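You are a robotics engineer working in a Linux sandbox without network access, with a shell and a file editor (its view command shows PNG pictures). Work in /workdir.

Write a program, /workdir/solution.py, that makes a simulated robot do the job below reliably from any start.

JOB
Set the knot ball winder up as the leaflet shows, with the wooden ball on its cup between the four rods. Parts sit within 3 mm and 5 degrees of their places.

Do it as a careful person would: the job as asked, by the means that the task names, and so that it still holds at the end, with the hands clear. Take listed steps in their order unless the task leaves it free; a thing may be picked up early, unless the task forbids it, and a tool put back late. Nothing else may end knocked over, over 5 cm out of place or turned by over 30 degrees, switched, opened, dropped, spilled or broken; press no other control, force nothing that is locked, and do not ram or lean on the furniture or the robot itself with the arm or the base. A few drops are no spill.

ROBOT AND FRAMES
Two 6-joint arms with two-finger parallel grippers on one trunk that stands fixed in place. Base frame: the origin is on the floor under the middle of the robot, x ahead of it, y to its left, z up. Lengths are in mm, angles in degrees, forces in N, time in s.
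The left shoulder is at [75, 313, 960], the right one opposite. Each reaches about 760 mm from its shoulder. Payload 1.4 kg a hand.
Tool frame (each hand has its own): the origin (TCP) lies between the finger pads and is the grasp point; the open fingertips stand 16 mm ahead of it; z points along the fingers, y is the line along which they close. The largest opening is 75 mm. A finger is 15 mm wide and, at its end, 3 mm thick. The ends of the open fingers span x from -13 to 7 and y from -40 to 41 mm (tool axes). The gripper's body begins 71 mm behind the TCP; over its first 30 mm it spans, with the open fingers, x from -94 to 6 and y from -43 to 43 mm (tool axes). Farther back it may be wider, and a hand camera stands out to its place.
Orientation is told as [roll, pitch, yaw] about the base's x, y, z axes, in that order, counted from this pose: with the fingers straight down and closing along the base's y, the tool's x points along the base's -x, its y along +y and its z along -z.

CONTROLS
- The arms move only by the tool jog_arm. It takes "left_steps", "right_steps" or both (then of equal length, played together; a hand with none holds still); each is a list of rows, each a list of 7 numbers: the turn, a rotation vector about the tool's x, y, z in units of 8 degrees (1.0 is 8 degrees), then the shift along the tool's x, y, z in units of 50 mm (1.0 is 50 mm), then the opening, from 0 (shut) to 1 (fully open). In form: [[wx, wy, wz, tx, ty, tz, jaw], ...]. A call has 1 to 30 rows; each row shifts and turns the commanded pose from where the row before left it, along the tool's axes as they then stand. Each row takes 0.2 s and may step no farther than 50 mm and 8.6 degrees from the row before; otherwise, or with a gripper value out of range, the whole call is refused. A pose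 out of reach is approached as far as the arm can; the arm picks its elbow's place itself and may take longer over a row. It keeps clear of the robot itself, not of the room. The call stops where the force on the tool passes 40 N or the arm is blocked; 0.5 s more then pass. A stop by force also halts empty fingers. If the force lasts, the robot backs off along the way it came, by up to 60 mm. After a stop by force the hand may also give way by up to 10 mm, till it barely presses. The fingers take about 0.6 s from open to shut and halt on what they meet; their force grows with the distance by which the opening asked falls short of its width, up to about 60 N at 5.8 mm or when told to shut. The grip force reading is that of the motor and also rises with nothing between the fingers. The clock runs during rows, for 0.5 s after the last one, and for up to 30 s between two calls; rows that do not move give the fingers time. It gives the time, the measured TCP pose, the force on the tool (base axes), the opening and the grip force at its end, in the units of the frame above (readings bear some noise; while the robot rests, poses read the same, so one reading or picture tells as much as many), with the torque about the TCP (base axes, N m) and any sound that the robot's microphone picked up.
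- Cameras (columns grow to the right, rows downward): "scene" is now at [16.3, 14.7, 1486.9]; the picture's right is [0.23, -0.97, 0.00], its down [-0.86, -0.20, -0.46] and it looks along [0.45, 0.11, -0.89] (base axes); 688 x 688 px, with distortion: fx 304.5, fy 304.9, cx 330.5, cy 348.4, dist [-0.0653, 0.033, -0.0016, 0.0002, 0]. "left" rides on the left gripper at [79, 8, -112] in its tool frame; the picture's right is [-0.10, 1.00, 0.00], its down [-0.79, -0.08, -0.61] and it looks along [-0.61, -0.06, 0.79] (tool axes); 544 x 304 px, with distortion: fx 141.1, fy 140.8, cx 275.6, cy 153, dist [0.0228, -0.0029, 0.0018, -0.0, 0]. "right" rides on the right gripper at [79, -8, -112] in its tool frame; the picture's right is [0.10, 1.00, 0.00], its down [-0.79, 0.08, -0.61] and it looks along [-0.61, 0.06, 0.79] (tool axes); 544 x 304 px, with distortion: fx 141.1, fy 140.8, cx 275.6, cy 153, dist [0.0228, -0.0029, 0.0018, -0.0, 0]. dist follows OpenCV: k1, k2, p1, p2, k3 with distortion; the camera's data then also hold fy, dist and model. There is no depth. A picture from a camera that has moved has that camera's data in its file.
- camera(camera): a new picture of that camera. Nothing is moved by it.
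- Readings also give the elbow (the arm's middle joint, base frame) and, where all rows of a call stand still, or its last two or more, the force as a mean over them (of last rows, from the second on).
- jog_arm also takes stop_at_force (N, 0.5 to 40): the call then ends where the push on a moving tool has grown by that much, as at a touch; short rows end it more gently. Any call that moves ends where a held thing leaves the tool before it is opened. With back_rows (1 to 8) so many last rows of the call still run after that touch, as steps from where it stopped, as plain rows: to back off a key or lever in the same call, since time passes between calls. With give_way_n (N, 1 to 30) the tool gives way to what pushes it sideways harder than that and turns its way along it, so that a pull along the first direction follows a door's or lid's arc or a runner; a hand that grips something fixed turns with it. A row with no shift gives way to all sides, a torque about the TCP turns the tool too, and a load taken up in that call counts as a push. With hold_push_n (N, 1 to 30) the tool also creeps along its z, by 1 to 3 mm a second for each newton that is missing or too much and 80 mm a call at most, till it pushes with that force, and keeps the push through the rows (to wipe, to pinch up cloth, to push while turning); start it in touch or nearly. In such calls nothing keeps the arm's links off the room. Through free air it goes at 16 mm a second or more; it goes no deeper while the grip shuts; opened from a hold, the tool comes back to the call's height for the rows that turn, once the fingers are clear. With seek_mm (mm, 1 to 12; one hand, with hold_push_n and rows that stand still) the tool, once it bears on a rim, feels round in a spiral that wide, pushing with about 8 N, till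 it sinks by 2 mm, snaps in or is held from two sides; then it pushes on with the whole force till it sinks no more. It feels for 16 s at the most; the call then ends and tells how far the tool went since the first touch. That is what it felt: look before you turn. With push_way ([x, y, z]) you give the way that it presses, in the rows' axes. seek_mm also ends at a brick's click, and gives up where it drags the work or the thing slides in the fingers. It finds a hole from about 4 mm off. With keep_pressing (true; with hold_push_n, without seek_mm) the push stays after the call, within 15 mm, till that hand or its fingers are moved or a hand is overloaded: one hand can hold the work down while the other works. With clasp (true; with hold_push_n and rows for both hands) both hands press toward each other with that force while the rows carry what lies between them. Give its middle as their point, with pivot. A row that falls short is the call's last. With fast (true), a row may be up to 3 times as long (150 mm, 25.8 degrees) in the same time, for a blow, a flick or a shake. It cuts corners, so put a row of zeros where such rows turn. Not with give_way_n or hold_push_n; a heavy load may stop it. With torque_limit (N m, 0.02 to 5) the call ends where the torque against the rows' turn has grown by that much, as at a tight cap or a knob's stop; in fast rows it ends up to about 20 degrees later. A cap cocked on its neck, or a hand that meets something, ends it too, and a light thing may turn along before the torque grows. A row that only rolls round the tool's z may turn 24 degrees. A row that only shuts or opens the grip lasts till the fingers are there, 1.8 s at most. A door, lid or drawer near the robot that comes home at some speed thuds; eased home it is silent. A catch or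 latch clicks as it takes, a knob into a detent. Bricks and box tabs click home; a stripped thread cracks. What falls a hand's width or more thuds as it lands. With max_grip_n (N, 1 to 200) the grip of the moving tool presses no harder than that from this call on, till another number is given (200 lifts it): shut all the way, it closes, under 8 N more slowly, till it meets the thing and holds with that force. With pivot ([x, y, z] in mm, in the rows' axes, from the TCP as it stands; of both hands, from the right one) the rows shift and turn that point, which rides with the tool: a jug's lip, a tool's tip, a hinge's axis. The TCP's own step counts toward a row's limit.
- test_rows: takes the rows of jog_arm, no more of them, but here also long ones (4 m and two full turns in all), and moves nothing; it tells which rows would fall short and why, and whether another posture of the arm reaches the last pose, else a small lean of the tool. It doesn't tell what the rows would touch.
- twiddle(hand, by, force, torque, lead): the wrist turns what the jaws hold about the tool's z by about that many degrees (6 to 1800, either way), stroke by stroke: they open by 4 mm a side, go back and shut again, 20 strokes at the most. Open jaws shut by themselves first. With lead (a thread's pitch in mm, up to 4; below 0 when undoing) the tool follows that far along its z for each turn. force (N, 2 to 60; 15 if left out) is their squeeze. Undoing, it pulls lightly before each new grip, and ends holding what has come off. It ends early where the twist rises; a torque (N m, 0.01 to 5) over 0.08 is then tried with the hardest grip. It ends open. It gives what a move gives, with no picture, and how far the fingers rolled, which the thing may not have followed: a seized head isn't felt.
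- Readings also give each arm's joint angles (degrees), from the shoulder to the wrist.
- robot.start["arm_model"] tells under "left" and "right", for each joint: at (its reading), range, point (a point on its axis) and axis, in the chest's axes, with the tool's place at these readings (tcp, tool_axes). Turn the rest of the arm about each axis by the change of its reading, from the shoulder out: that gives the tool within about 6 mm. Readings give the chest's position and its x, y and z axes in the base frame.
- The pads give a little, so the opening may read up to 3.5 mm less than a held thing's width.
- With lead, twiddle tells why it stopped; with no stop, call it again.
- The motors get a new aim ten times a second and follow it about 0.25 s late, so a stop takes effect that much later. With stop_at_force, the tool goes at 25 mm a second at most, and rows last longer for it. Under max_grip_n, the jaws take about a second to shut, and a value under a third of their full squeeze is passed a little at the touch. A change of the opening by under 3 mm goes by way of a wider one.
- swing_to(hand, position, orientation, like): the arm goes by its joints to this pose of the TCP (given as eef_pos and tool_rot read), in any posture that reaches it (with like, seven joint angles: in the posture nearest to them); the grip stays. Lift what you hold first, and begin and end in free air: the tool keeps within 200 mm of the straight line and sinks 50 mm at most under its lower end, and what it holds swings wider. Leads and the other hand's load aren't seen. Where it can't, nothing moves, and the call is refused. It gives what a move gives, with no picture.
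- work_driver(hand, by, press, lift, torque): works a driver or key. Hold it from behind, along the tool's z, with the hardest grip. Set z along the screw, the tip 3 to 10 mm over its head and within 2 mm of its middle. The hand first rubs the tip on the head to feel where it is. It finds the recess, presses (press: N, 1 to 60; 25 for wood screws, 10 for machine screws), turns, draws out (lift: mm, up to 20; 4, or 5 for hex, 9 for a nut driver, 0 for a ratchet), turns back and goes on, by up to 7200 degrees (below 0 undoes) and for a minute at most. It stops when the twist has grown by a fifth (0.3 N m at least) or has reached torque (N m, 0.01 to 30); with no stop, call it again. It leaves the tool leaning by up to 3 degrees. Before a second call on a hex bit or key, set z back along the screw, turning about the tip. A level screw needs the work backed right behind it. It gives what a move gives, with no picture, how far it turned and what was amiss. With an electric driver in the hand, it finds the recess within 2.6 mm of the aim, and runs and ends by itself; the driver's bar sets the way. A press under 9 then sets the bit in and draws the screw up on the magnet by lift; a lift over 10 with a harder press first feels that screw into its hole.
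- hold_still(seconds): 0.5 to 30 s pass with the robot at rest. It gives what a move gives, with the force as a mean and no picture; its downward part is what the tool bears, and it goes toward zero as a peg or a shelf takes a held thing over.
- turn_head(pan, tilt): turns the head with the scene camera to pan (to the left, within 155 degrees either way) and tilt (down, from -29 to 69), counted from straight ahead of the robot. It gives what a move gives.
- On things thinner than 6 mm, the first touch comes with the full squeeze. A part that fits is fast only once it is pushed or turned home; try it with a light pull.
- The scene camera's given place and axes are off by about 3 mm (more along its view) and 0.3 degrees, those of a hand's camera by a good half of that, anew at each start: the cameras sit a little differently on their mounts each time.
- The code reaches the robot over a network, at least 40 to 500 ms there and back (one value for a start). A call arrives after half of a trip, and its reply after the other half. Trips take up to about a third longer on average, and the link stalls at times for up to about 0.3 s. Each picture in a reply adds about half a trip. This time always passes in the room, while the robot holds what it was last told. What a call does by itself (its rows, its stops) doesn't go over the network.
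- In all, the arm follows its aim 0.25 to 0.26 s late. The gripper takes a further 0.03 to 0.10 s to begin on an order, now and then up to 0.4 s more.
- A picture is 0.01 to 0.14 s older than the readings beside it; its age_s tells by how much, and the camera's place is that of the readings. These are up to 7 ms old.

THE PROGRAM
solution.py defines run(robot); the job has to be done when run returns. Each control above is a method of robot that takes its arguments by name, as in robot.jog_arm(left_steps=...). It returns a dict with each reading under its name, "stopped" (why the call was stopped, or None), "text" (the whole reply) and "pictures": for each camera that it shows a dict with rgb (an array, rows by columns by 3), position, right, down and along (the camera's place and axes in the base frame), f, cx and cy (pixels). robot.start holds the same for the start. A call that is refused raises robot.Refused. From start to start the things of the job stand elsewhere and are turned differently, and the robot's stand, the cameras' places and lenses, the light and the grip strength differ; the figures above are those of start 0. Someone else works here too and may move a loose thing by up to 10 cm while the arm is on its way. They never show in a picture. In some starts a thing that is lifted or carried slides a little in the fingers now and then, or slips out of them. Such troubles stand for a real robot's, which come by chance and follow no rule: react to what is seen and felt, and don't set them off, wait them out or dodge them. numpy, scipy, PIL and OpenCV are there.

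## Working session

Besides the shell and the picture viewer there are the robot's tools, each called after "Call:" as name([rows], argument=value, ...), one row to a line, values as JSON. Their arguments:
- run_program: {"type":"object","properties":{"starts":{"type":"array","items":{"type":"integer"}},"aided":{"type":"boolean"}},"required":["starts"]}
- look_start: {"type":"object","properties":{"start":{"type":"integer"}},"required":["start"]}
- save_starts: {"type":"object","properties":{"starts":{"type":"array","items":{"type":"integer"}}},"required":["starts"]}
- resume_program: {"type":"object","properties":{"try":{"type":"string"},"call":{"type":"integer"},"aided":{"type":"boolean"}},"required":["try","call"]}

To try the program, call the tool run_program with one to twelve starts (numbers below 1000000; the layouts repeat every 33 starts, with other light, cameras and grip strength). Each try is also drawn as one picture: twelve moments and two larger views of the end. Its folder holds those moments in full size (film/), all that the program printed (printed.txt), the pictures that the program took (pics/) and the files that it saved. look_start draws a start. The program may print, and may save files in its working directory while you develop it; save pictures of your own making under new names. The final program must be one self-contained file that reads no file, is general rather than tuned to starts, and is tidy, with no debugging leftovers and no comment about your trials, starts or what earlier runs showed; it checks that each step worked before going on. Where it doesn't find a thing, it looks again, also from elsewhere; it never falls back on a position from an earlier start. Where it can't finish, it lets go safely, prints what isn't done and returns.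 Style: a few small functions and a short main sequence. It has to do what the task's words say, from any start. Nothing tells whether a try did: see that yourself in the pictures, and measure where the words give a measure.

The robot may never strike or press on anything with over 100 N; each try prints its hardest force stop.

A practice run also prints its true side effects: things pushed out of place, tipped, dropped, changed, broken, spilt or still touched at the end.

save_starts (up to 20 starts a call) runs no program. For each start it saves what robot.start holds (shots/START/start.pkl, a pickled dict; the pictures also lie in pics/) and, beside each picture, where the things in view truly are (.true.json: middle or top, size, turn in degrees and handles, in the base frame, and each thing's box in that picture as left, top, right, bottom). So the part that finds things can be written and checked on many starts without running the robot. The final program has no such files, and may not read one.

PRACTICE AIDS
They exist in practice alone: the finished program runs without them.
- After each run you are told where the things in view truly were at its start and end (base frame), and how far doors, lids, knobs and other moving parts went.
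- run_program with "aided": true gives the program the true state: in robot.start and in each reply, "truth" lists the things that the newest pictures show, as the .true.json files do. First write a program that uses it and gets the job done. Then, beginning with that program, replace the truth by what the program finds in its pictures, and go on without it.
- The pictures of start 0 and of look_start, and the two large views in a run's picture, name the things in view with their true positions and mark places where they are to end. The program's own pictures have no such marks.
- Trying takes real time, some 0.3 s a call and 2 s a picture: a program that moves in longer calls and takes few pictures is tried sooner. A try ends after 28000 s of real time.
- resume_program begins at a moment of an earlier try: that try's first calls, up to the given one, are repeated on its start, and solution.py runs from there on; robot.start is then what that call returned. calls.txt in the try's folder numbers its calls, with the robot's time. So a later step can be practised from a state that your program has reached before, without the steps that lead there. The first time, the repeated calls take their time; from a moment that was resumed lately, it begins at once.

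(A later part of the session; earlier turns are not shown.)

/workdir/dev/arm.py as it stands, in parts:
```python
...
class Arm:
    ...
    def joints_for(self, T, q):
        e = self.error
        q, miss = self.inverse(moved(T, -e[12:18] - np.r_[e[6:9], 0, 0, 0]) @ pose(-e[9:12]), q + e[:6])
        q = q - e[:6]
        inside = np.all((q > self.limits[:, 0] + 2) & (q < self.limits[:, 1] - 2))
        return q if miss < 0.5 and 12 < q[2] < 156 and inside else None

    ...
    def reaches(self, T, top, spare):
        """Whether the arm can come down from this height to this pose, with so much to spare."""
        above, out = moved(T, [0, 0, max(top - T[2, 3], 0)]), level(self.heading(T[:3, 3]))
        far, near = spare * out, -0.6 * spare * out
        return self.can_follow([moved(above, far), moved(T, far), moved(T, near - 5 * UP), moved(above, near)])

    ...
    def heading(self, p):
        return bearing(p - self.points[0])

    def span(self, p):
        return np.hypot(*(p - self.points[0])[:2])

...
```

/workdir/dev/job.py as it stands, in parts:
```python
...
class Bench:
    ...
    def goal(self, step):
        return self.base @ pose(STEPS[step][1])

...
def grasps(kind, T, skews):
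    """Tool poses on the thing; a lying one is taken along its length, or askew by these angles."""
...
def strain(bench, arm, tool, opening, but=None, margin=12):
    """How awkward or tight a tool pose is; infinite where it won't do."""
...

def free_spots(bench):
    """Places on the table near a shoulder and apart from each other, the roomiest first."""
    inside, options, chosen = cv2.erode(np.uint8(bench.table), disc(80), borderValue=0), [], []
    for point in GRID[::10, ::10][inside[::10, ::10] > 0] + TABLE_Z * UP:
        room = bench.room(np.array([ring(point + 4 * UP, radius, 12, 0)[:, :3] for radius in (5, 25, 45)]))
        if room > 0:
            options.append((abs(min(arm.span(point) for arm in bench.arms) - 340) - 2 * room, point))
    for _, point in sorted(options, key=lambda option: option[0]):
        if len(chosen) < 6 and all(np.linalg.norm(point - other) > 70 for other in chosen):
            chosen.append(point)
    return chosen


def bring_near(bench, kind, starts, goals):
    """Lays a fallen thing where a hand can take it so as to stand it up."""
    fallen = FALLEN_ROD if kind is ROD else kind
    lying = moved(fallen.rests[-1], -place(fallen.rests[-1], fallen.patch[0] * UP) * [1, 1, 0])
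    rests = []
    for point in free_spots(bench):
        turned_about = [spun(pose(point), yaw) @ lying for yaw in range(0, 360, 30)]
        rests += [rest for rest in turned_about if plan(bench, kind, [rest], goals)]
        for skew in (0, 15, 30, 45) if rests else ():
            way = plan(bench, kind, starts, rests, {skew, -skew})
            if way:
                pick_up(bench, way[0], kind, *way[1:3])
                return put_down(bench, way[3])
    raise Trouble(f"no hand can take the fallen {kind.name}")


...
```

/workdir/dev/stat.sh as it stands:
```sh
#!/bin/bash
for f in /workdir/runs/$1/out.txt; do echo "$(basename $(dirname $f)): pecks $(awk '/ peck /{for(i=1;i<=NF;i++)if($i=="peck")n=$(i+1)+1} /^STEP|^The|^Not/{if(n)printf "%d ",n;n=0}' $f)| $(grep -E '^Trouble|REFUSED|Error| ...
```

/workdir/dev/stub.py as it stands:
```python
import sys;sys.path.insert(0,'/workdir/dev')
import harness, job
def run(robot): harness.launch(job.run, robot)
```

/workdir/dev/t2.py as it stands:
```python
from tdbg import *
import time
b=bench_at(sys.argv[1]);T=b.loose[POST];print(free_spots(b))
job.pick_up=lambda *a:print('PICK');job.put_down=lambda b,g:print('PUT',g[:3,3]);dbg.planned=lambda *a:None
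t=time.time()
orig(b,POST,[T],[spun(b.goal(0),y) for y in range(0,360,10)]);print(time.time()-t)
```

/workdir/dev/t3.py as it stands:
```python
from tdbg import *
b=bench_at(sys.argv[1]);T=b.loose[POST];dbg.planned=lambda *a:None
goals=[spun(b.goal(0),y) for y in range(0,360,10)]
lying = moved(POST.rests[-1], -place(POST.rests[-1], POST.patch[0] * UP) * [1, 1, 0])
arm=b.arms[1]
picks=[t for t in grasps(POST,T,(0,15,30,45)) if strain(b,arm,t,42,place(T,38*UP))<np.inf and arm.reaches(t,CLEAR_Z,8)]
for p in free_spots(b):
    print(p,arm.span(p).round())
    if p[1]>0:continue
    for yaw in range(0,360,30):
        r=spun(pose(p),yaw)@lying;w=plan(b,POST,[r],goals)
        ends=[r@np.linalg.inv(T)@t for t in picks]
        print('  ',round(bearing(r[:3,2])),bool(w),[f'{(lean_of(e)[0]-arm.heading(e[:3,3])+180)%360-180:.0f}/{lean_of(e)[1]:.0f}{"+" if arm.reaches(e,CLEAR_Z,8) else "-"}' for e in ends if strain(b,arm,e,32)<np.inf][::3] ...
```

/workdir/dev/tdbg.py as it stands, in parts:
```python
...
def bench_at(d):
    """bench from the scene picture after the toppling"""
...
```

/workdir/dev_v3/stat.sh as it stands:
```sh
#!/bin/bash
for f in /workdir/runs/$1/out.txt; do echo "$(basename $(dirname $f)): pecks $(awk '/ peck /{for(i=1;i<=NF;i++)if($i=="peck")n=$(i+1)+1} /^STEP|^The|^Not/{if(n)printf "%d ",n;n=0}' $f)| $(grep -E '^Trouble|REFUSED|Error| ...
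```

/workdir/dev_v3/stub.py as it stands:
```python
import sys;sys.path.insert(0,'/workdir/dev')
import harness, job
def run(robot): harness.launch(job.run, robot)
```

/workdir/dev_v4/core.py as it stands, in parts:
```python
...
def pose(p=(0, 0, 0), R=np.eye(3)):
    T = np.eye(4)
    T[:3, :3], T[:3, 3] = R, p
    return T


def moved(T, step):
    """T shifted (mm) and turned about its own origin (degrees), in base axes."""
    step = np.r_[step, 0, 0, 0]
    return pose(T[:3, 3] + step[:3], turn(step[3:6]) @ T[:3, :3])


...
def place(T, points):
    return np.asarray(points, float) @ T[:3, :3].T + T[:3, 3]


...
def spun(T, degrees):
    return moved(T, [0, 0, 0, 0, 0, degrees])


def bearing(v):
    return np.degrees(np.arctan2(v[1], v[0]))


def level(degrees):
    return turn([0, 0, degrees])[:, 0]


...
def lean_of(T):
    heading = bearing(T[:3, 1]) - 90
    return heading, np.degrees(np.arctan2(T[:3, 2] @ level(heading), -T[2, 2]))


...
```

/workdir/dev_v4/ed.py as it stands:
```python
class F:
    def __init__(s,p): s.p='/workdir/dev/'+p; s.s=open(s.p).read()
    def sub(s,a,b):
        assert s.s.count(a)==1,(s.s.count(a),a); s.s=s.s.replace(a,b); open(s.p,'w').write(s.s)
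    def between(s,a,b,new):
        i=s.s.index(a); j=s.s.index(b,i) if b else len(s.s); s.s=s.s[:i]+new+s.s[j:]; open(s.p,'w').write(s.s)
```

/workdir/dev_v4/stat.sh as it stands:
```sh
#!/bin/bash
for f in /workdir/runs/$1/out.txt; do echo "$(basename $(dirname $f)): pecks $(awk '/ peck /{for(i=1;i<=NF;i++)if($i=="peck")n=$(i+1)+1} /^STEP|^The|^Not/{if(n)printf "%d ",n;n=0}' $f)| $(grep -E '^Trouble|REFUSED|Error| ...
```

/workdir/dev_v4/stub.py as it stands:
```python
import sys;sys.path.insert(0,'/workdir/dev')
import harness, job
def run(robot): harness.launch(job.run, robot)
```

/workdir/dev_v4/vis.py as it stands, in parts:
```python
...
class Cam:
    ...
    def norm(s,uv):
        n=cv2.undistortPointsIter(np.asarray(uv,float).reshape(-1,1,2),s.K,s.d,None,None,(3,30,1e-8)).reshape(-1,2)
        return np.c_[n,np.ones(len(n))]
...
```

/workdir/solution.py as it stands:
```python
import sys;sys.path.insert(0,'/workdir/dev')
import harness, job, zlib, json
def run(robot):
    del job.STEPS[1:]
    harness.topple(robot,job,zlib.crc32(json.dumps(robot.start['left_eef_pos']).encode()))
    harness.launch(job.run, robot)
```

```bash
cd /workdir/dev && python3 - <<'E'
from ed import F
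j=F('job.py')
j.sub('''def free_spots(bench):
    """Places on the table near a shoulder and apart from each other, the roomiest first."""''','''def free_spots(bench, near):
    """Places on the table that are apart from each other; first those with room, close to a shoulder and to this point."""''')
j.sub("""            options.append((abs(min(arm.span(point) for arm in bench.arms) - 340) - 2 * room, point))""",
"""            span = min(arm.span(point) for arm in bench.arms)
            options.append((abs(span - 340) - 2 * room + 0.3 * np.linalg.norm(point - near), point))""")
j.sub("if len(chosen) < 6 and all(np.linalg.norm(point - other) > 70","if len(chosen) < 10 and all(np.linalg.norm(point - other) > 55")
j.sub("for point in free_spots(bench):","for point in free_spots(bench, starts[0][:3, 3]):")
E
sed -i 's/free_spots(b)/free_spots(b,T[:3,3])/' t2.py t3.py tdbg.py
python3 t2.py ../runs/034_start3044 2>&1 | tail -5;  python3 t3.py ../runs/034_start3044 | cut -c1-100 | head -70
```

```text
[array([400., 320., 740.]), array([ 400., -380.,  740.]), array([ 460., -380.,  740.]), array([440., 360., 740.]), array([460., 300., 740.]), array([ 540., -300.,  740.]), array([ 520., -360.,  740.]), array([400., 260., 740.]), array([500., 340., 740.]), array([400.,  80., 740.])]
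PICK
PUT [375.3 245.8 744. ]
26.763057947158813
[400. 320. 740.] 707.0
[ 400. -380.  740.] 349.0
   -30 False ['-17/45+', '-1/45+', '14/42+', '29/36+', '29/45+']
   0 False ['13/45+', '28/45+']
   30 True []
   60 True []
   90 True []
   120 False []
   150 False []
   180 False []
   -150 False ['-92/36+', '-92/45+']
   -120 False ['-91/39+', '-76/36+', '-76/45+', '-61/39+', '-61/48+']
   -90 False ['-76/45+', '-61/45+', '-46/42+', '-31/36+', '-31/45+']
   -60 False ['-46/45+', '-31/45+', '-16/42+', '-1/36+', '-1/45+']
[ 460. -380.  740.] 408.0
   -30 False ['-19/45+', '-3/45+', '12/42+', '27/36+', '27/45+']
   0 False ['11/45+', '26/45+']
   30 False []
   60 True []
   90 True []
   120 False []
   150 False []
   180 False []
   -150 False ['-94/36+', '-94/45+']
   -120 False ['-93/39+', '-78/36+', '-78/45+', '-63/39+', '-63/48+']
   -90 False ['-78/45+', '-63/45+', '-48/42+', '-33/36+', '-33/45+']
   -60 False ['-48/45+', '-33/45+', '-18/42+', '-3/36+', '-3/45+']
[440. 360. 740.] 762.0
[460. 300. 740.] 721.0
[ 540. -300.  740.] 480.0
   -30 False ['-30/45+', '-15/45+', '1/42+', '16/36+', '16/45+']
   0 False ['-0/45+', '15/45+', '30/42+', '45/36+', '45/45+']
   30 False ['30/45+', '45/45+', '60/42+', '75/36+', '75/45+']
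   60 False ['60/45+', '75/45+', '90/42-']
   90 False ['90/45-']
   120 True []
   150 False []
   180 False []
   -150 False []
   -120 False ['-90/36-', '-90/45-', '-75/39+', '-75/48+']
   -90 False ['-90/45-', '-75/45+', '-59/42+', '-44/36+', '-44/45+']
   -60 False ['-60/45+', '-45/45+', '-29/42+', '-14/36+', '-14/45+']
[ 520. -360.  740.] 464.0
   -30 False ['-7/39+', '8/36+', '8/45+', '23/39+', '23/48+']
   0 False ['7/45+', '23/45+', '38/42+']
   30 False ['37/45+']
   60 False []
   90 True []
   120 True []
   150 False []
   180 False []
   -150 False ['-97/36-', '-98/45-']
   -120 False ['-97/39-', '-82/36+', '-82/45+', '-67/39+', '-67/48+']
   -90 False ['-82/45+', '-67/45+', '-52/42+', '-37/36+', '-37/45+']
   -60 False ['-52/45+', '-22/36+', '-7/36+', '-7/45+']
[400. 260. 740.] 655.0
[500. 340. 740.] 777.0
[400.  80. 740.] 510.0
```

```bash
cd /workdir/dev && cat > t4.py <<'E'
from tdbg import *
b=bench_at(sys.argv[1]);T=b.loose[POST];dbg.planned=lambda *a:None
goals=[spun(b.goal(0),y) for y in range(0,360,10)]
lying = moved(POST.rests[-1], -place(POST.rests[-1], POST.patch[0] * UP) * [1, 1, 0])
arm=b.arms[1]
for p in ([400,-380,740],[460,-380,740]):
  for yaw in (0,30,60):
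    r=spun(pose(p),yaw)@lying;print(p,bearing(r[:3,2]))
    for t in grasps(POST,r,(0,)):
        if lean_of(t)[1]<-10 and abs(lean_of(t)[0]-bearing(r[:3,2]))<1:
            out=level(arm.heading(t[:3,3]));above=moved(t,[0,0,CLEAR_Z-t[2,3]])
            q=[arm.joints_for(x,arm.q) for x in (moved(above,8*out),moved(t,8*out),moved(t,-5*out-5*UP))]
            print('  ',np.round(lean_of(t)),round(strain(b,arm,t,42,place(r,38*UP)),1),arm.reaches(t,CLEAR_Z,8),*q)
print(arm.limits.T)
E
python3 t4.py ../runs/034_start3044
```

```text
[400, -380, 740] -30.00000000000003
   [-30. -27.] inf False None [-17.5  72.6  50.1  83.8  84.4  11.1] [-17.6  69.1  58.4  78.9  84.4  11.1]
   [-30. -24.] inf False None [-17.3  68.4  56.9  78.2  84.9  11.6] [-17.4  65.5  64.2  73.8  84.9  11.5]
   [-30. -21.] inf False None [-17.1  64.6  63.   72.9  85.4  12. ] [-17.2  62.   69.5  68.9  85.5  11.9]
   [-30. -18.] inf False None [-16.9  61.2  68.5  67.9  86.   12.5] [-17.   58.8  74.6  64.2  86.   12.4]
   [-30. -15.] inf False None [-16.7  57.9  73.7  63.   86.6  12.9] [-16.8  55.8  79.3  59.5  86.6  12.8]
   [-30. -12.] inf True [-16.4  44.   64.   83.7  87.2  13.3] [-16.4  54.9  78.6  58.2  87.2  13.3] [-16.5  52.9  83.9  54.9  87.2  13.2]
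[400, -380, 740] -3.371531501594095e-14
   [ -0. -27.] 10.2 False None [-9.8 73.2 48.9 84.6 94.4 -8.8] [-9.7 69.7 57.4 79.6 94.4 -8.7]
   [ -0. -24.] 9.2 False None [-9.9 68.9 55.9 78.9 94.  -9.1] [-9.9 65.9 63.3 74.5 94.  -9. ]
   [ -0. -21.] 8.2 False None [-10.1  65.1  62.1  73.5  93.6  -9.5] [-10.   62.4  68.8  69.5  93.6  -9.4]
   [ -0. -18.] 7.3 False None [-10.3  61.5  67.8  68.4  93.2  -9.8] [-10.2  59.1  73.9  64.7  93.1  -9.7]
   [ -0. -15.] 6.4 False None [-10.5  58.2  73.1  63.4  92.7 -10.1] [-10.4  56.1  78.8  60.   92.7 -10.1]
   [ -0. -12.] 5.6 True [-10.6  44.4  63.4  84.1  92.2 -10.4] [-10.6  55.1  78.1  58.6  92.2 -10.4] [-10.6  53.1  83.4  55.3  92.2 -10.4]
[400, -380, 740] 29.999999999999964
   [ 30. -27.] 11.5 False None [ -2.4  65.   65.2  73.  104.1 -29.5] [ -2.2  62.7  71.4  69.3 104.  -29.3]
   [ 30. -24.] 10.5 False None [ -2.9  61.9  69.8  68.8 102.8 -30.6] [ -2.6  59.8  75.6  65.2 102.7 -30.4]
   [ 30. -21.] 9.5 False None [ -3.4  59.   74.1  64.6 101.4 -31.7] [ -3.2  57.   79.6  61.2 101.3 -31.4]
   [ 30. -18.] 8.6 True [ -4.   44.7  65.1  85.3 100.  -32.7] [ -4.   56.3  78.2  60.6 100.  -32.7] [ -3.8  54.3  83.4  57.4  99.9 -32.5]
   [ 30. -15.] 7.7 True [ -4.6  41.8  68.7  81.8  98.5 -33.7] [ -4.6  53.6  82.1  56.7  98.5 -33.7] [ -4.4  51.8  87.1  53.6  98.4 -33.5]
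   [ 30. -12.] 6.9 True [ -5.2  39.1  72.2  78.5  96.9 -34.7] [ -5.2  51.1  85.9  52.9  96.9 -34.7] [ -5.   49.4  90.7  49.8  96.9 -34.4]
[460, -380, 740] -30.00000000000003
   [-30. -27.] inf False None None None
   [-30. -24.] inf False None None None
   [-30. -21.] inf False None None None
   [-30. -18.] inf False None None [-15.   75.8  40.   81.6  85.4  14.3]
   [-30. -15.] inf False None [-14.7  75.6  38.   80.9  86.1  14.8] [-14.8  70.6  49.3  74.6  86.1  14.7]
   [-30. -12.] inf False None [-14.4  70.2  48.   73.5  86.8  15.2] [-14.5  66.3  56.8  68.4  86.8  15.1]
[460, -380, 740] -3.371531501594095e-14
   [ -0. -27.] 10.4 False None None None
   [ -0. -24.] 9.4 False None None None
   [ -0. -21.] 8.4 False None None None
   [ -0. -18.] 7.5 False None None [-9.  77.5 36.7 83.7 92.8 -8.6]
   [ -0. -15.] 6.6 False None [-9.2 77.3 34.6 82.9 92.4 -8.9] [-9.1 71.7 47.1 76.  92.4 -8.9]
   [ -0. -12.] 5.8 False None [-9.3 71.2 45.8 74.8 91.9 -9.2] [-9.3 67.2 55.2 69.5 91.9 -9.1]
[460, -380, 740] 29.999999999999964
   [ 30. -27.] 11.7 False None None None
   [ 30. -24.] 10.6 False None None [ -2.3  77.2  39.8  83.6 102.6 -30.1]
   [ 30. -21.] 9.6 False None [ -3.   77.6  36.2  84.  101.3 -31.3] [ -2.8  72.5  48.   77.4 101.2 -31.1]
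   [ 30. -18.] 8.7 False None [ -3.5  72.5  45.4  77.3  99.8 -32.2] [ -3.3  68.5  54.6  72.   99.8 -32. ]
   [ 30. -15.] 7.9 False None [ -4.   68.4  52.5  71.6  98.3 -33.1] [ -3.8  65.   60.5  67.   98.3 -32.9]
   [ 30. -12.] 7.1 False None [ -4.6  64.8  58.6  66.5  96.8 -34. ] [ -4.4  61.9  65.7  62.3  96.7 -33.8]
[[-148.  -88.    2.  -88.    2. -118.]
 [ 173.  118.  175.   88.  178.  118.]]
```

```bash
cd /workdir && cp dev/stub.py solution.py
```

```text
(no output)
```

Call:
run_program(starts=[4000,4001,4002,4003,4004,4005,4006,4007,4008,4009,4010,4011], aided=true)

```text
start 4000: the program ran to its end; ended at 494 s after 376 calls; force stops 0; side effects: none; picture: runs/035_start4000/film.png
truly, at the start (base frame, mm): winding rod middle [528.0, 186.0, 805.0], turned -105.0 degrees; winding rod middle [516.0, 140.0, 805.0], turned -105.0 degrees; winding rod middle [482.0, 199.0, 805.0], turned -105.0 degrees; winding rod middle [470.0, 152.0, 805.0], turned -105.0 degrees; cup post middle [353.0, 224.0, 761.0], turned 121.0 degrees; wooden ball middle [499.0, -82.0, 759.0], turned 52.0 degrees; keeper plate middle [408.0, -258.0, 753.0], turned 62.0 degrees; ball rest middle [455.0, -135.0, 746.0], turned -90.0 degrees; rod block middle [476.0, 175.0, 751.0], turned -105.0 degrees; leaflet middle [699.0, -14.0, 873.0], turned -92.0 degrees
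truly, at the end (base frame, mm): winding rod middle [377.0, -3.0, 805.0], turned -169.0 degrees; winding rod middle [377.0, 33.0, 805.0], turned -107.0 degrees; winding rod middle [413.0, 33.0, 805.0], turned -88.0 degrees; winding rod middle [413.0, -3.0, 805.0], turned -124.0 degrees; cup post middle [395.0, 15.0, 768.0], turned -173.0 degrees; wooden ball middle [395.0, 15.0, 806.0], turned 70.0 degrees; keeper plate middle [395.0, 15.0, 861.0], turned 89.0 degrees; rod block middle [474.0, 176.0, 751.0], turned -105.0 degrees; ball rest middle [455.0, -135.0, 746.0], turned -90.0 degrees
real 784s cpu 124s

start 4001: the program ran to its end; ended at 469 s after 449 calls; force stops 0; side effects: none; picture: runs/035_start4001/film.png
truly, at the start (base frame, mm): winding rod middle [487.0, 194.0, 805.0], turned -85.0 degrees; winding rod middle [491.0, 146.0, 805.0], turned -85.0 degrees; winding rod middle [439.0, 190.0, 805.0], turned -85.0 degrees; winding rod middle [443.0, 142.0, 805.0], turned -85.0 degrees; cup post middle [589.0, -17.0, 761.0], turned -180.0 degrees; wooden ball middle [423.0, -180.0, 759.0], turned 103.0 degrees; keeper plate middle [405.0, -279.0, 753.0], turned -161.0 degrees; cord end fuser cord middle [379.0, 641.0, 760.0]; ball rest middle [505.0, -185.0, 746.0], turned -90.0 degrees; fuser plunger middle [230.0, 800.0, 886.0], slid to -0.0 (shut 0.0, open 22.0); cord end fuser middle [300.0, 800.0, 813.0], turned 180.0 degrees; rod block middle [441.0, 166.0, 751.0], turned -85.0 degrees; fuser power key middle [375.0, 830.0, 792.0], slid to -0.0 (shut 0.0, open 2.0)
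truly, at the end (base frame, mm): winding rod middle [427.0, -17.0, 805.0], turned -110.0 degrees; winding rod middle [427.0, -53.0, 805.0], turned -90.0 degrees; winding rod middle [463.0, -53.0, 805.0], turned -111.0 degrees; winding rod middle [463.0, -17.0, 805.0], turned -50.0 degrees; cup post middle [445.0, -35.0, 768.0], turned 179.0 degrees; wooden ball middle [445.0, -35.0, 806.0], turned 113.0 degrees; keeper plate middle [445.0, -35.0, 861.0], turned -90.0 degrees; rod block middle [440.0, 165.0, 751.0], turned -86.0 degrees; ball rest middle [505.0, -185.0, 746.0], turned -90.0 degrees
truly, parts that move: fuser plunger slides from 0 (shut) to 22 (open) mm: -0 at the start, -0 to -0 on the way, -0 at the end; fuser power key slides from 0 (shut) to 2 (open) mm: -0 at the start, -0 to -0 on the way, -0 at the end
real 786s cpu 106s

start 4002: the program ran to its end; ended at 494 s after 446 calls; force stops 0; side effects: none; picture: runs/035_start4002/film.png
truly, at the start (base frame, mm): winding rod middle [540.0, 235.0, 805.0], turned -85.0 degrees; winding rod middle [544.0, 188.0, 805.0], turned -85.0 degrees; winding rod middle [492.0, 231.0, 805.0], turned -85.0 degrees; winding rod middle [496.0, 183.0, 805.0], turned -85.0 degrees; cup post middle [593.0, 121.0, 761.0], turned 58.0 degrees; wooden ball middle [541.0, -67.0, 759.0], turned 81.0 degrees; keeper plate middle [536.0, -233.0, 753.0], turned 161.0 degrees; ball rest middle [555.0, -135.0, 746.0], turned -90.0 degrees; cord end fuser cord middle [429.0, 691.0, 760.0]; fuser plunger middle [280.0, 850.0, 886.0], slid to -0.0 (shut 0.0, open 22.0); cord end fuser middle [350.0, 850.0, 813.0], turned 180.0 degrees; rod block middle [494.0, 207.0, 751.0], turned -85.0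 degrees
truly, at the end (base frame, mm): winding rod middle [477.0, -3.0, 805.0], turned -70.0 degrees; winding rod middle [477.0, 33.0, 805.0], turned -100.0 degrees; winding rod middle [513.0, -3.0, 805.0], turned -110.0 degrees; winding rod middle [513.0, 33.0, 805.0], turned -61.0 degrees; cup post middle [495.0, 15.0, 768.0], turned 27.0 degrees; wooden ball middle [495.0, 15.0, 806.0], turned 32.0 degrees; keeper plate middle [495.0, 15.0, 861.0], turned 180.0 degrees; rod block middle [494.0, 207.0, 751.0], turned -85.0 degrees
truly, parts that move: fuser plunger slides from 0 (shut) to 22 (open) mm: -0 at the start, -0 to -0 on the way, -0 at the end
real 739s cpu 89s

start 4003: the program ran to its end; ended at 445 s after 377 calls; force stops 0; side effects: none; picture: runs/035_start4003/film.png
truly, at the start (base frame, mm): winding rod middle [516.0, 250.0, 805.0], turned -76.0 degrees; winding rod middle [528.0, 203.0, 805.0], turned -76.0 degrees; winding rod middle [469.0, 238.0, 805.0], turned -76.0 degrees; winding rod middle [481.0, 191.0, 805.0], turned -76.0 degrees; cup post middle [616.0, 79.0, 761.0], turned 62.0 degrees; wooden ball middle [644.0, -9.0, 759.0], turned -57.0 degrees; keeper plate middle [399.0, -241.0, 753.0], turned -139.0 degrees; ball rest middle [555.0, -135.0, 746.0], turned -90.0 degrees; cord end fuser cord middle [429.0, 691.0, 760.0]; rod block middle [475.0, 215.0, 751.0], turned -76.0 degrees; cord end fuser middle [350.0, 850.0, 813.0], turned -180.0 degrees
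truly, at the end (base frame, mm): winding rod middle [477.0, -3.0, 805.0], turned -61.0 degrees; winding rod middle [477.0, 33.0, 805.0], turned -90.0 degrees; winding rod middle [513.0, -3.0, 805.0], turned -100.0 degrees; winding rod middle [513.0, 33.0, 805.0], turned -51.0 degrees; cup post middle [495.0, 15.0, 768.0], turned 51.0 degrees; wooden ball middle [495.0, 15.0, 806.0], turned -47.0 degrees; keeper plate middle [495.0, 15.0, 861.0], turned -90.0 degrees; rod block middle [475.0, 215.0, 751.0], turned -76.0 degrees
real 703s cpu 86s

start 4004: the program ran to its end; ended at 471 s after 633 calls; force stops 0; side effects: none; picture: runs/035_start4004/film.png
truly, at the start (base frame, mm): winding rod middle [580.0, 199.0, 805.0], turned -82.0 degrees; winding rod middle [587.0, 152.0, 805.0], turned -82.0 degrees; winding rod middle [532.0, 192.0, 805.0], turned -82.0 degrees; winding rod middle [539.0, 145.0, 805.0], turned -82.0 degrees; cup post middle [522.0, 76.0, 761.0], turned -61.0 degrees; wooden ball middle [538.0, -241.0, 759.0], turned 90.0 degrees; keeper plate middle [489.0, -156.0, 753.0], turned 95.0 degrees; rod block middle [536.0, 168.0, 751.0], turned -82.0 degrees
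truly, at the end (base frame, mm): winding rod middle [527.0, -53.0, 805.0], turned -150.0 degrees; winding rod middle [527.0, -17.0, 805.0], turned -101.0 degrees; winding rod middle [563.0, -53.0, 805.0], turned -111.0 degrees; winding rod middle [563.0, -17.0, 805.0], turned -71.0 degrees; cup post middle [545.0, -35.0, 768.0], turned -62.0 degrees; wooden ball middle [545.0, -35.0, 806.0], turned 110.0 degrees; keeper plate middle [545.0, -35.0, 861.0], turned 90.0 degrees; rod block middle [535.0, 168.0, 751.0], turned -82.0 degrees
real 738s cpu 98s

start 4005: the program ran to its end; ended at 421 s after 382 calls; force stops 0; side effects: none; picture: runs/035_start4005/film.png
truly, at the start (base frame, mm): winding rod middle [532.0, 155.0, 805.0], turned -94.0 degrees; winding rod middle [529.0, 107.0, 805.0], turned -94.0 degrees; winding rod middle [484.0, 158.0, 805.0], turned -94.0 degrees; winding rod middle [481.0, 110.0, 805.0], turned -94.0 degrees; cup post middle [356.0, 149.0, 761.0], turned -75.0 degrees; wooden ball middle [538.0, -198.0, 767.0], turned -125.0 degrees; keeper plate middle [417.0, -181.0, 753.0], turned -154.0 degrees; rod block middle [483.0, 134.0, 751.0], turned -94.0 degrees; ball rest middle [538.0, -198.0, 746.0], turned -125.0 degrees
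truly, at the end (base frame, mm): winding rod middle [427.0, -53.0, 805.0], turned 179.0 degrees; winding rod middle [427.0, -17.0, 805.0], turned -109.0 degrees; winding rod middle [463.0, -53.0, 805.0], turned -121.0 degrees; winding rod middle [464.0, -17.0, 805.0], turned -60.0 degrees; cup post middle [445.0, -35.0, 768.0], turned -84.0 degrees; wooden ball middle [445.0, -35.0, 806.0], turned -64.0 degrees; keeper plate middle [445.0, -35.0, 861.0], turned 180.0 degrees; rod block middle [483.0, 136.0, 751.0], turned -93.0 degrees; ball rest middle [538.0, -197.0, 746.0], turned -125.0 degrees
real 684s cpu 103s

start 4006: the program ran to its end; ended at 473 s after 397 calls; force stops 0; side effects: none; picture: runs/035_start4006/film.png
truly, at the start (base frame, mm): winding rod middle [510.0, 186.0, 805.0], turned -100.0 degrees; winding rod middle [502.0, 139.0, 805.0], turned -100.0 degrees; winding rod middle [463.0, 194.0, 805.0], turned -100.0 degrees; winding rod middle [455.0, 147.0, 805.0], turned -100.0 degrees; cup post middle [495.0, -105.0, 761.0], turned -164.0 degrees; wooden ball middle [392.0, -239.0, 767.0], turned -85.0 degrees; keeper plate middle [480.0, -180.0, 753.0], turned -27.0 degrees; cord end fuser plug middle [380.0, 553.0, 830.0], turned 180.0 degrees; ball rest middle [392.0, -239.0, 746.0], turned -85.0 degrees; cord end fuser cord middle [379.0, 641.0, 760.0]; fuser plunger middle [230.0, 800.0, 886.0], slid to -0.0 (shut 0.0, open 22.0); cord end fuser middle [300.0, 800.0, 813.0], turned 180.0 degrees; fuser power key middle [375.0, 830.0, 792.0], slid to -0.0 (shut 0.0, open 2.0); rod block middle [459.0, 170.0, 751.0], turned -100.0 degrees
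truly, at the end (base frame, mm): winding rod middle [427.0, -17.0, 805.0], turned -124.0 degrees; winding rod middle [427.0, -53.0, 805.0], turned -124.0 degrees; winding rod middle [463.0, -53.0, 805.0], turned -122.0 degrees; winding rod middle [463.0, -17.0, 805.0], turned -79.0 degrees; cup post middle [445.0, -35.0, 768.0], turned -147.0 degrees; wooden ball middle [445.0, -35.0, 806.0], turned -68.0 degrees; keeper plate middle [445.0, -36.0, 861.0], turned 0.0 degrees; ball rest middle [392.0, -238.0, 746.0], turned -84.0 degrees; rod block middle [458.0, 170.0, 751.0], turned -100.0 degrees
truly, parts that move: fuser plunger slides from 0 (shut) to 22 (open) mm: -0 at the start, -0 to -0 on the way, -0 at the end; fuser power key slides from 0 (shut) to 2 (open) mm: -0 at the start, -0 to -0 on the way, -0 at the end
real 767s cpu 122s

start 4007: the program ran to its end; ended at 455 s after 374 calls; force stops 0; side effects: none; picture: runs/035_start4007/film.png
truly, at the start (base frame, mm): winding rod middle [560.0, 94.0, 805.0], turned -115.0 degrees; winding rod middle [540.0, 51.0, 805.0], turned -115.0 degrees; winding rod middle [517.0, 115.0, 805.0], turned -115.0 degrees; winding rod middle [496.0, 71.0, 805.0], turned -115.0 degrees; cup post middle [382.0, -195.0, 761.0], turned 65.0 degrees; wooden ball middle [563.0, -174.0, 759.0], turned 179.0 degrees; keeper plate middle [462.0, -381.0, 753.0], turned 98.0 degrees; cord end fuser plug middle [380.0, 503.0, 830.0], turned 180.0 degrees; ball rest middle [505.0, -235.0, 746.0], turned -90.0 degrees; cord end fuser cord middle [379.0, 591.0, 760.0]; cord end fuser middle [300.0, 750.0, 813.0], turned 180.0 degrees; rod block middle [506.0, 93.0, 751.0], turned -115.0 degrees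; fuser power key middle [375.0, 780.0, 792.0], slid to -0.0 (shut 0.0, open 2.0); leaflet middle [762.0, -92.0, 873.0], turned -74.0 degrees
truly, at the end (base frame, mm): winding rod middle [427.0, -67.0, 805.0], turned -129.0 degrees; winding rod middle [463.0, -67.0, 805.0], turned -131.0 degrees; winding rod middle [427.0, -103.0, 805.0], turned -122.0 degrees; winding rod middle [463.0, -103.0, 805.0], turned -130.0 degrees; cup post middle [445.0, -85.0, 768.0], turned 74.0 degrees; wooden ball middle [445.0, -85.0, 806.0], turned -161.0 degrees; keeper plate middle [445.0, -85.0, 861.0], turned 180.0 degrees; ball rest middle [505.0, -235.0, 746.0], turned -90.0 degrees; cord end fuser cord middle [379.0, 591.0, 760.0]; rod block middle [503.0, 91.0, 751.0], turned -115.0 degrees
truly, parts that move: fuser power key slides from 0 (shut) to 2 (open) mm: -0 at the start, -0 to -0 on the way, -0 at the end
real 727s cpu 107s

start 4008: the program ran to its end; ended at 436 s after 396 calls; force stops 0; side effects: none; picture: runs/035_start4008/film.png
truly, at the start (base frame, mm): winding rod middle [311.0, 185.0, 805.0], turned -99.0 degrees; winding rod middle [304.0, 138.0, 805.0], turned -99.0 degrees; winding rod middle [264.0, 193.0, 805.0], turned -99.0 degrees; winding rod middle [256.0, 145.0, 805.0], turned -99.0 degrees; cup post middle [341.0, 337.0, 761.0], turned -91.0 degrees; wooden ball middle [292.0, -235.0, 759.0], turned -132.0 degrees; keeper plate middle [395.0, -52.0, 753.0], turned -121.0 degrees; ball rest middle [355.0, -135.0, 746.0], turned -90.0 degrees; rod block middle [260.0, 169.0, 751.0], turned -99.0 degrees; leaflet middle [614.0, -54.0, 873.0], turned -87.0 degrees
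truly, at the end (base frame, mm): winding rod middle [277.0, 33.0, 805.0], turned -139.0 degrees; winding rod middle [277.0, -3.0, 805.0], turned -110.0 degrees; winding rod middle [313.0, -3.0, 805.0], turned -121.0 degrees; winding rod middle [313.0, 33.0, 805.0], turned -110.0 degrees; cup post middle [295.0, 15.0, 768.0], turned -149.0 degrees; wooden ball middle [295.0, 15.0, 806.0], turned -113.0 degrees; keeper plate middle [295.0, 15.0, 861.0], turned -90.0 degrees; rod block middle [260.0, 168.0, 751.0], turned -100.0 degrees; ball rest middle [355.0, -135.0, 746.0], turned -90.0 degrees
real 691s cpu 99s

start 4009: the program ran to its end; ended at 433 s after 344 calls; force stops 0; side effects: none; picture: runs/035_start4009/film.png
truly, at the start (base frame, mm): winding rod middle [431.0, 188.0, 805.0], turned -124.0 degrees; winding rod middle [404.0, 149.0, 805.0], turned -124.0 degrees; winding rod middle [391.0, 215.0, 805.0], turned -124.0 degrees; winding rod middle [364.0, 175.0, 805.0], turned -124.0 degrees; cup post middle [492.0, 60.0, 761.0], turned -119.0 degrees; wooden ball middle [493.0, -74.0, 759.0], turned 31.0 degrees; keeper plate middle [463.0, -212.0, 753.0], turned 109.0 degrees; rod block middle [378.0, 195.0, 751.0], turned -124.0 degrees; ball rest middle [455.0, -135.0, 746.0], turned -90.0 degrees
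truly, at the end (base frame, mm): winding rod middle [377.0, 33.0, 805.0], turned -149.0 degrees; winding rod middle [413.0, 33.0, 805.0], turned -163.0 degrees; winding rod middle [377.0, -3.0, 805.0], turned 145.0 degrees; winding rod middle [413.0, -3.0, 805.0], turned -140.0 degrees; cup post middle [395.0, 15.0, 768.0], turned -139.0 degrees; wooden ball middle [395.0, 15.0, 806.0], turned 51.0 degrees; keeper plate middle [395.0, 15.0, 861.0], turned -179.0 degrees; rod block middle [377.0, 195.0, 751.0], turned -124.0 degrees; ball rest middle [455.0, -135.0, 746.0], turned -90.0 degrees
real 661s cpu 90s

start 4010: the program ran to its end; ended at 497 s after 369 calls; force stops 0; side effects: none; picture: runs/035_start4010/film.png
truly, at the start (base frame, mm): winding rod middle [534.0, 220.0, 805.0], turned -85.0 degrees; winding rod middle [537.0, 172.0, 805.0], turned -85.0 degrees; winding rod middle [486.0, 216.0, 805.0], turned -85.0 degrees; winding rod middle [489.0, 168.0, 805.0], turned -85.0 degrees; cup post middle [357.0, 169.0, 761.0], turned -9.0 degrees; wooden ball middle [515.0, -120.0, 759.0], turned 10.0 degrees; keeper plate middle [435.0, -258.0, 753.0], turned -58.0 degrees; cord end fuser plug middle [330.0, 603.0, 830.0], turned 180.0 degrees; ball rest middle [455.0, -135.0, 746.0], turned -90.0 degrees; cord end fuser cord middle [329.0, 691.0, 760.0]; cord end fuser middle [250.0, 850.0, 813.0], turned 180.0 degrees; rod block middle [488.0, 192.0, 751.0], turned -85.0 degrees; fuser power key middle [325.0, 880.0, 792.0], slid to -0.0 (shut 0.0, open 2.0); leaflet middle [699.0, 74.0, 873.0], turned -96.0 degrees
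truly, at the end (base frame, mm): winding rod middle [377.0, -3.0, 805.0], turned -177.0 degrees; winding rod middle [377.0, 33.0, 805.0], turned -100.0 degrees; winding rod middle [413.0, -3.0, 805.0], turned -113.0 degrees; winding rod middle [413.0, 33.0, 805.0], turned -57.0 degrees; cup post middle [395.0, 15.0, 768.0], turned -29.0 degrees; wooden ball middle [395.0, 15.0, 806.0], turned 26.0 degrees; keeper plate middle [395.0, 15.0, 861.0], turned 0.0 degrees; rod block middle [487.0, 192.0, 751.0], turned -85.0 degrees; ball rest middle [455.0, -135.0, 746.0], turned -90.0 degrees
truly, parts that move: fuser power key slides from 0 (shut) to 2 (open) mm: -0 at the start, -0 to -0 on the way, -0 at the end
real 733s cpu 108s

start 4011: the program ran to its end; ended at 461 s after 342 calls; force stops 0; side effects: none; picture: runs/035_start4011/film.png
truly, at the start (base frame, mm): winding rod middle [453.0, 177.0, 805.0], turned -115.0 degrees; winding rod middle [433.0, 133.0, 805.0], turned -115.0 degrees; winding rod middle [410.0, 197.0, 805.0], turned -115.0 degrees; winding rod middle [389.0, 154.0, 805.0], turned -115.0 degrees; cup post middle [517.0, 54.0, 761.0], turned 103.0 degrees; wooden ball middle [563.0, -88.0, 759.0], turned 87.0 degrees; keeper plate middle [371.0, -186.0, 753.0], turned -80.0 degrees; rod block middle [399.0, 175.0, 751.0], turned -115.0 degrees; ball rest middle [455.0, -135.0, 746.0], turned -90.0 degrees; leaflet middle [705.0, 56.0, 873.0], turned -84.0 degrees
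truly, at the end (base frame, mm): winding rod middle [377.0, 33.0, 805.0], turned -140.0 degrees; winding rod middle [413.0, 33.0, 805.0], turned -140.0 degrees; winding rod middle [377.0, -3.0, 805.0], turned 160.0 degrees; winding rod middle [413.0, -3.0, 805.0], turned -130.0 degrees; cup post middle [395.0, 15.0, 768.0], turned 82.0 degrees; wooden ball middle [395.0, 15.0, 806.0], turned 106.0 degrees; keeper plate middle [395.0, 15.0, 861.0], turned -90.0 degrees; rod block middle [398.0, 176.0, 751.0], turned -115.0 degrees; ball rest middle [455.0, -135.0, 746.0], turned -90.0 degrees
real 712s cpu 110s
```

```bash
cd /workdir; dev/stat.sh '035_*' | cut -c1-300; grep -h "out of reach\|REFUSED\|thud\|sound" runs/035_*/out.txt | cut -c1-160 | head -20
```

```text
035_start4000: pecks 1 1 1 1 1 1 | Trouble: the cup post isn't where it was;
035_start4001: pecks 1 2 4 1 1 5 | 
035_start4002: pecks 1 1 1 2 1 1 | 
035_start4003: pecks 1 1 1 1 1 1 | 
035_start4004: pecks 1 2 1 1 1 2 | 
035_start4005: pecks 1 2 1 1 1 1 | 
035_start4006: pecks 1 1 1 2 1 1 | Trouble: the ball isn't where it was;
035_start4007: pecks 2 1 1 1 1 1 | 
035_start4008: pecks 1 1 1 1 1 1 | 
035_start4009: pecks 1 1 1 1 1 1 | 
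035_start4010: pecks 1 1 1 1 1 3 | 
035_start4011: pecks 1 1 1 1 1 2 | 
```

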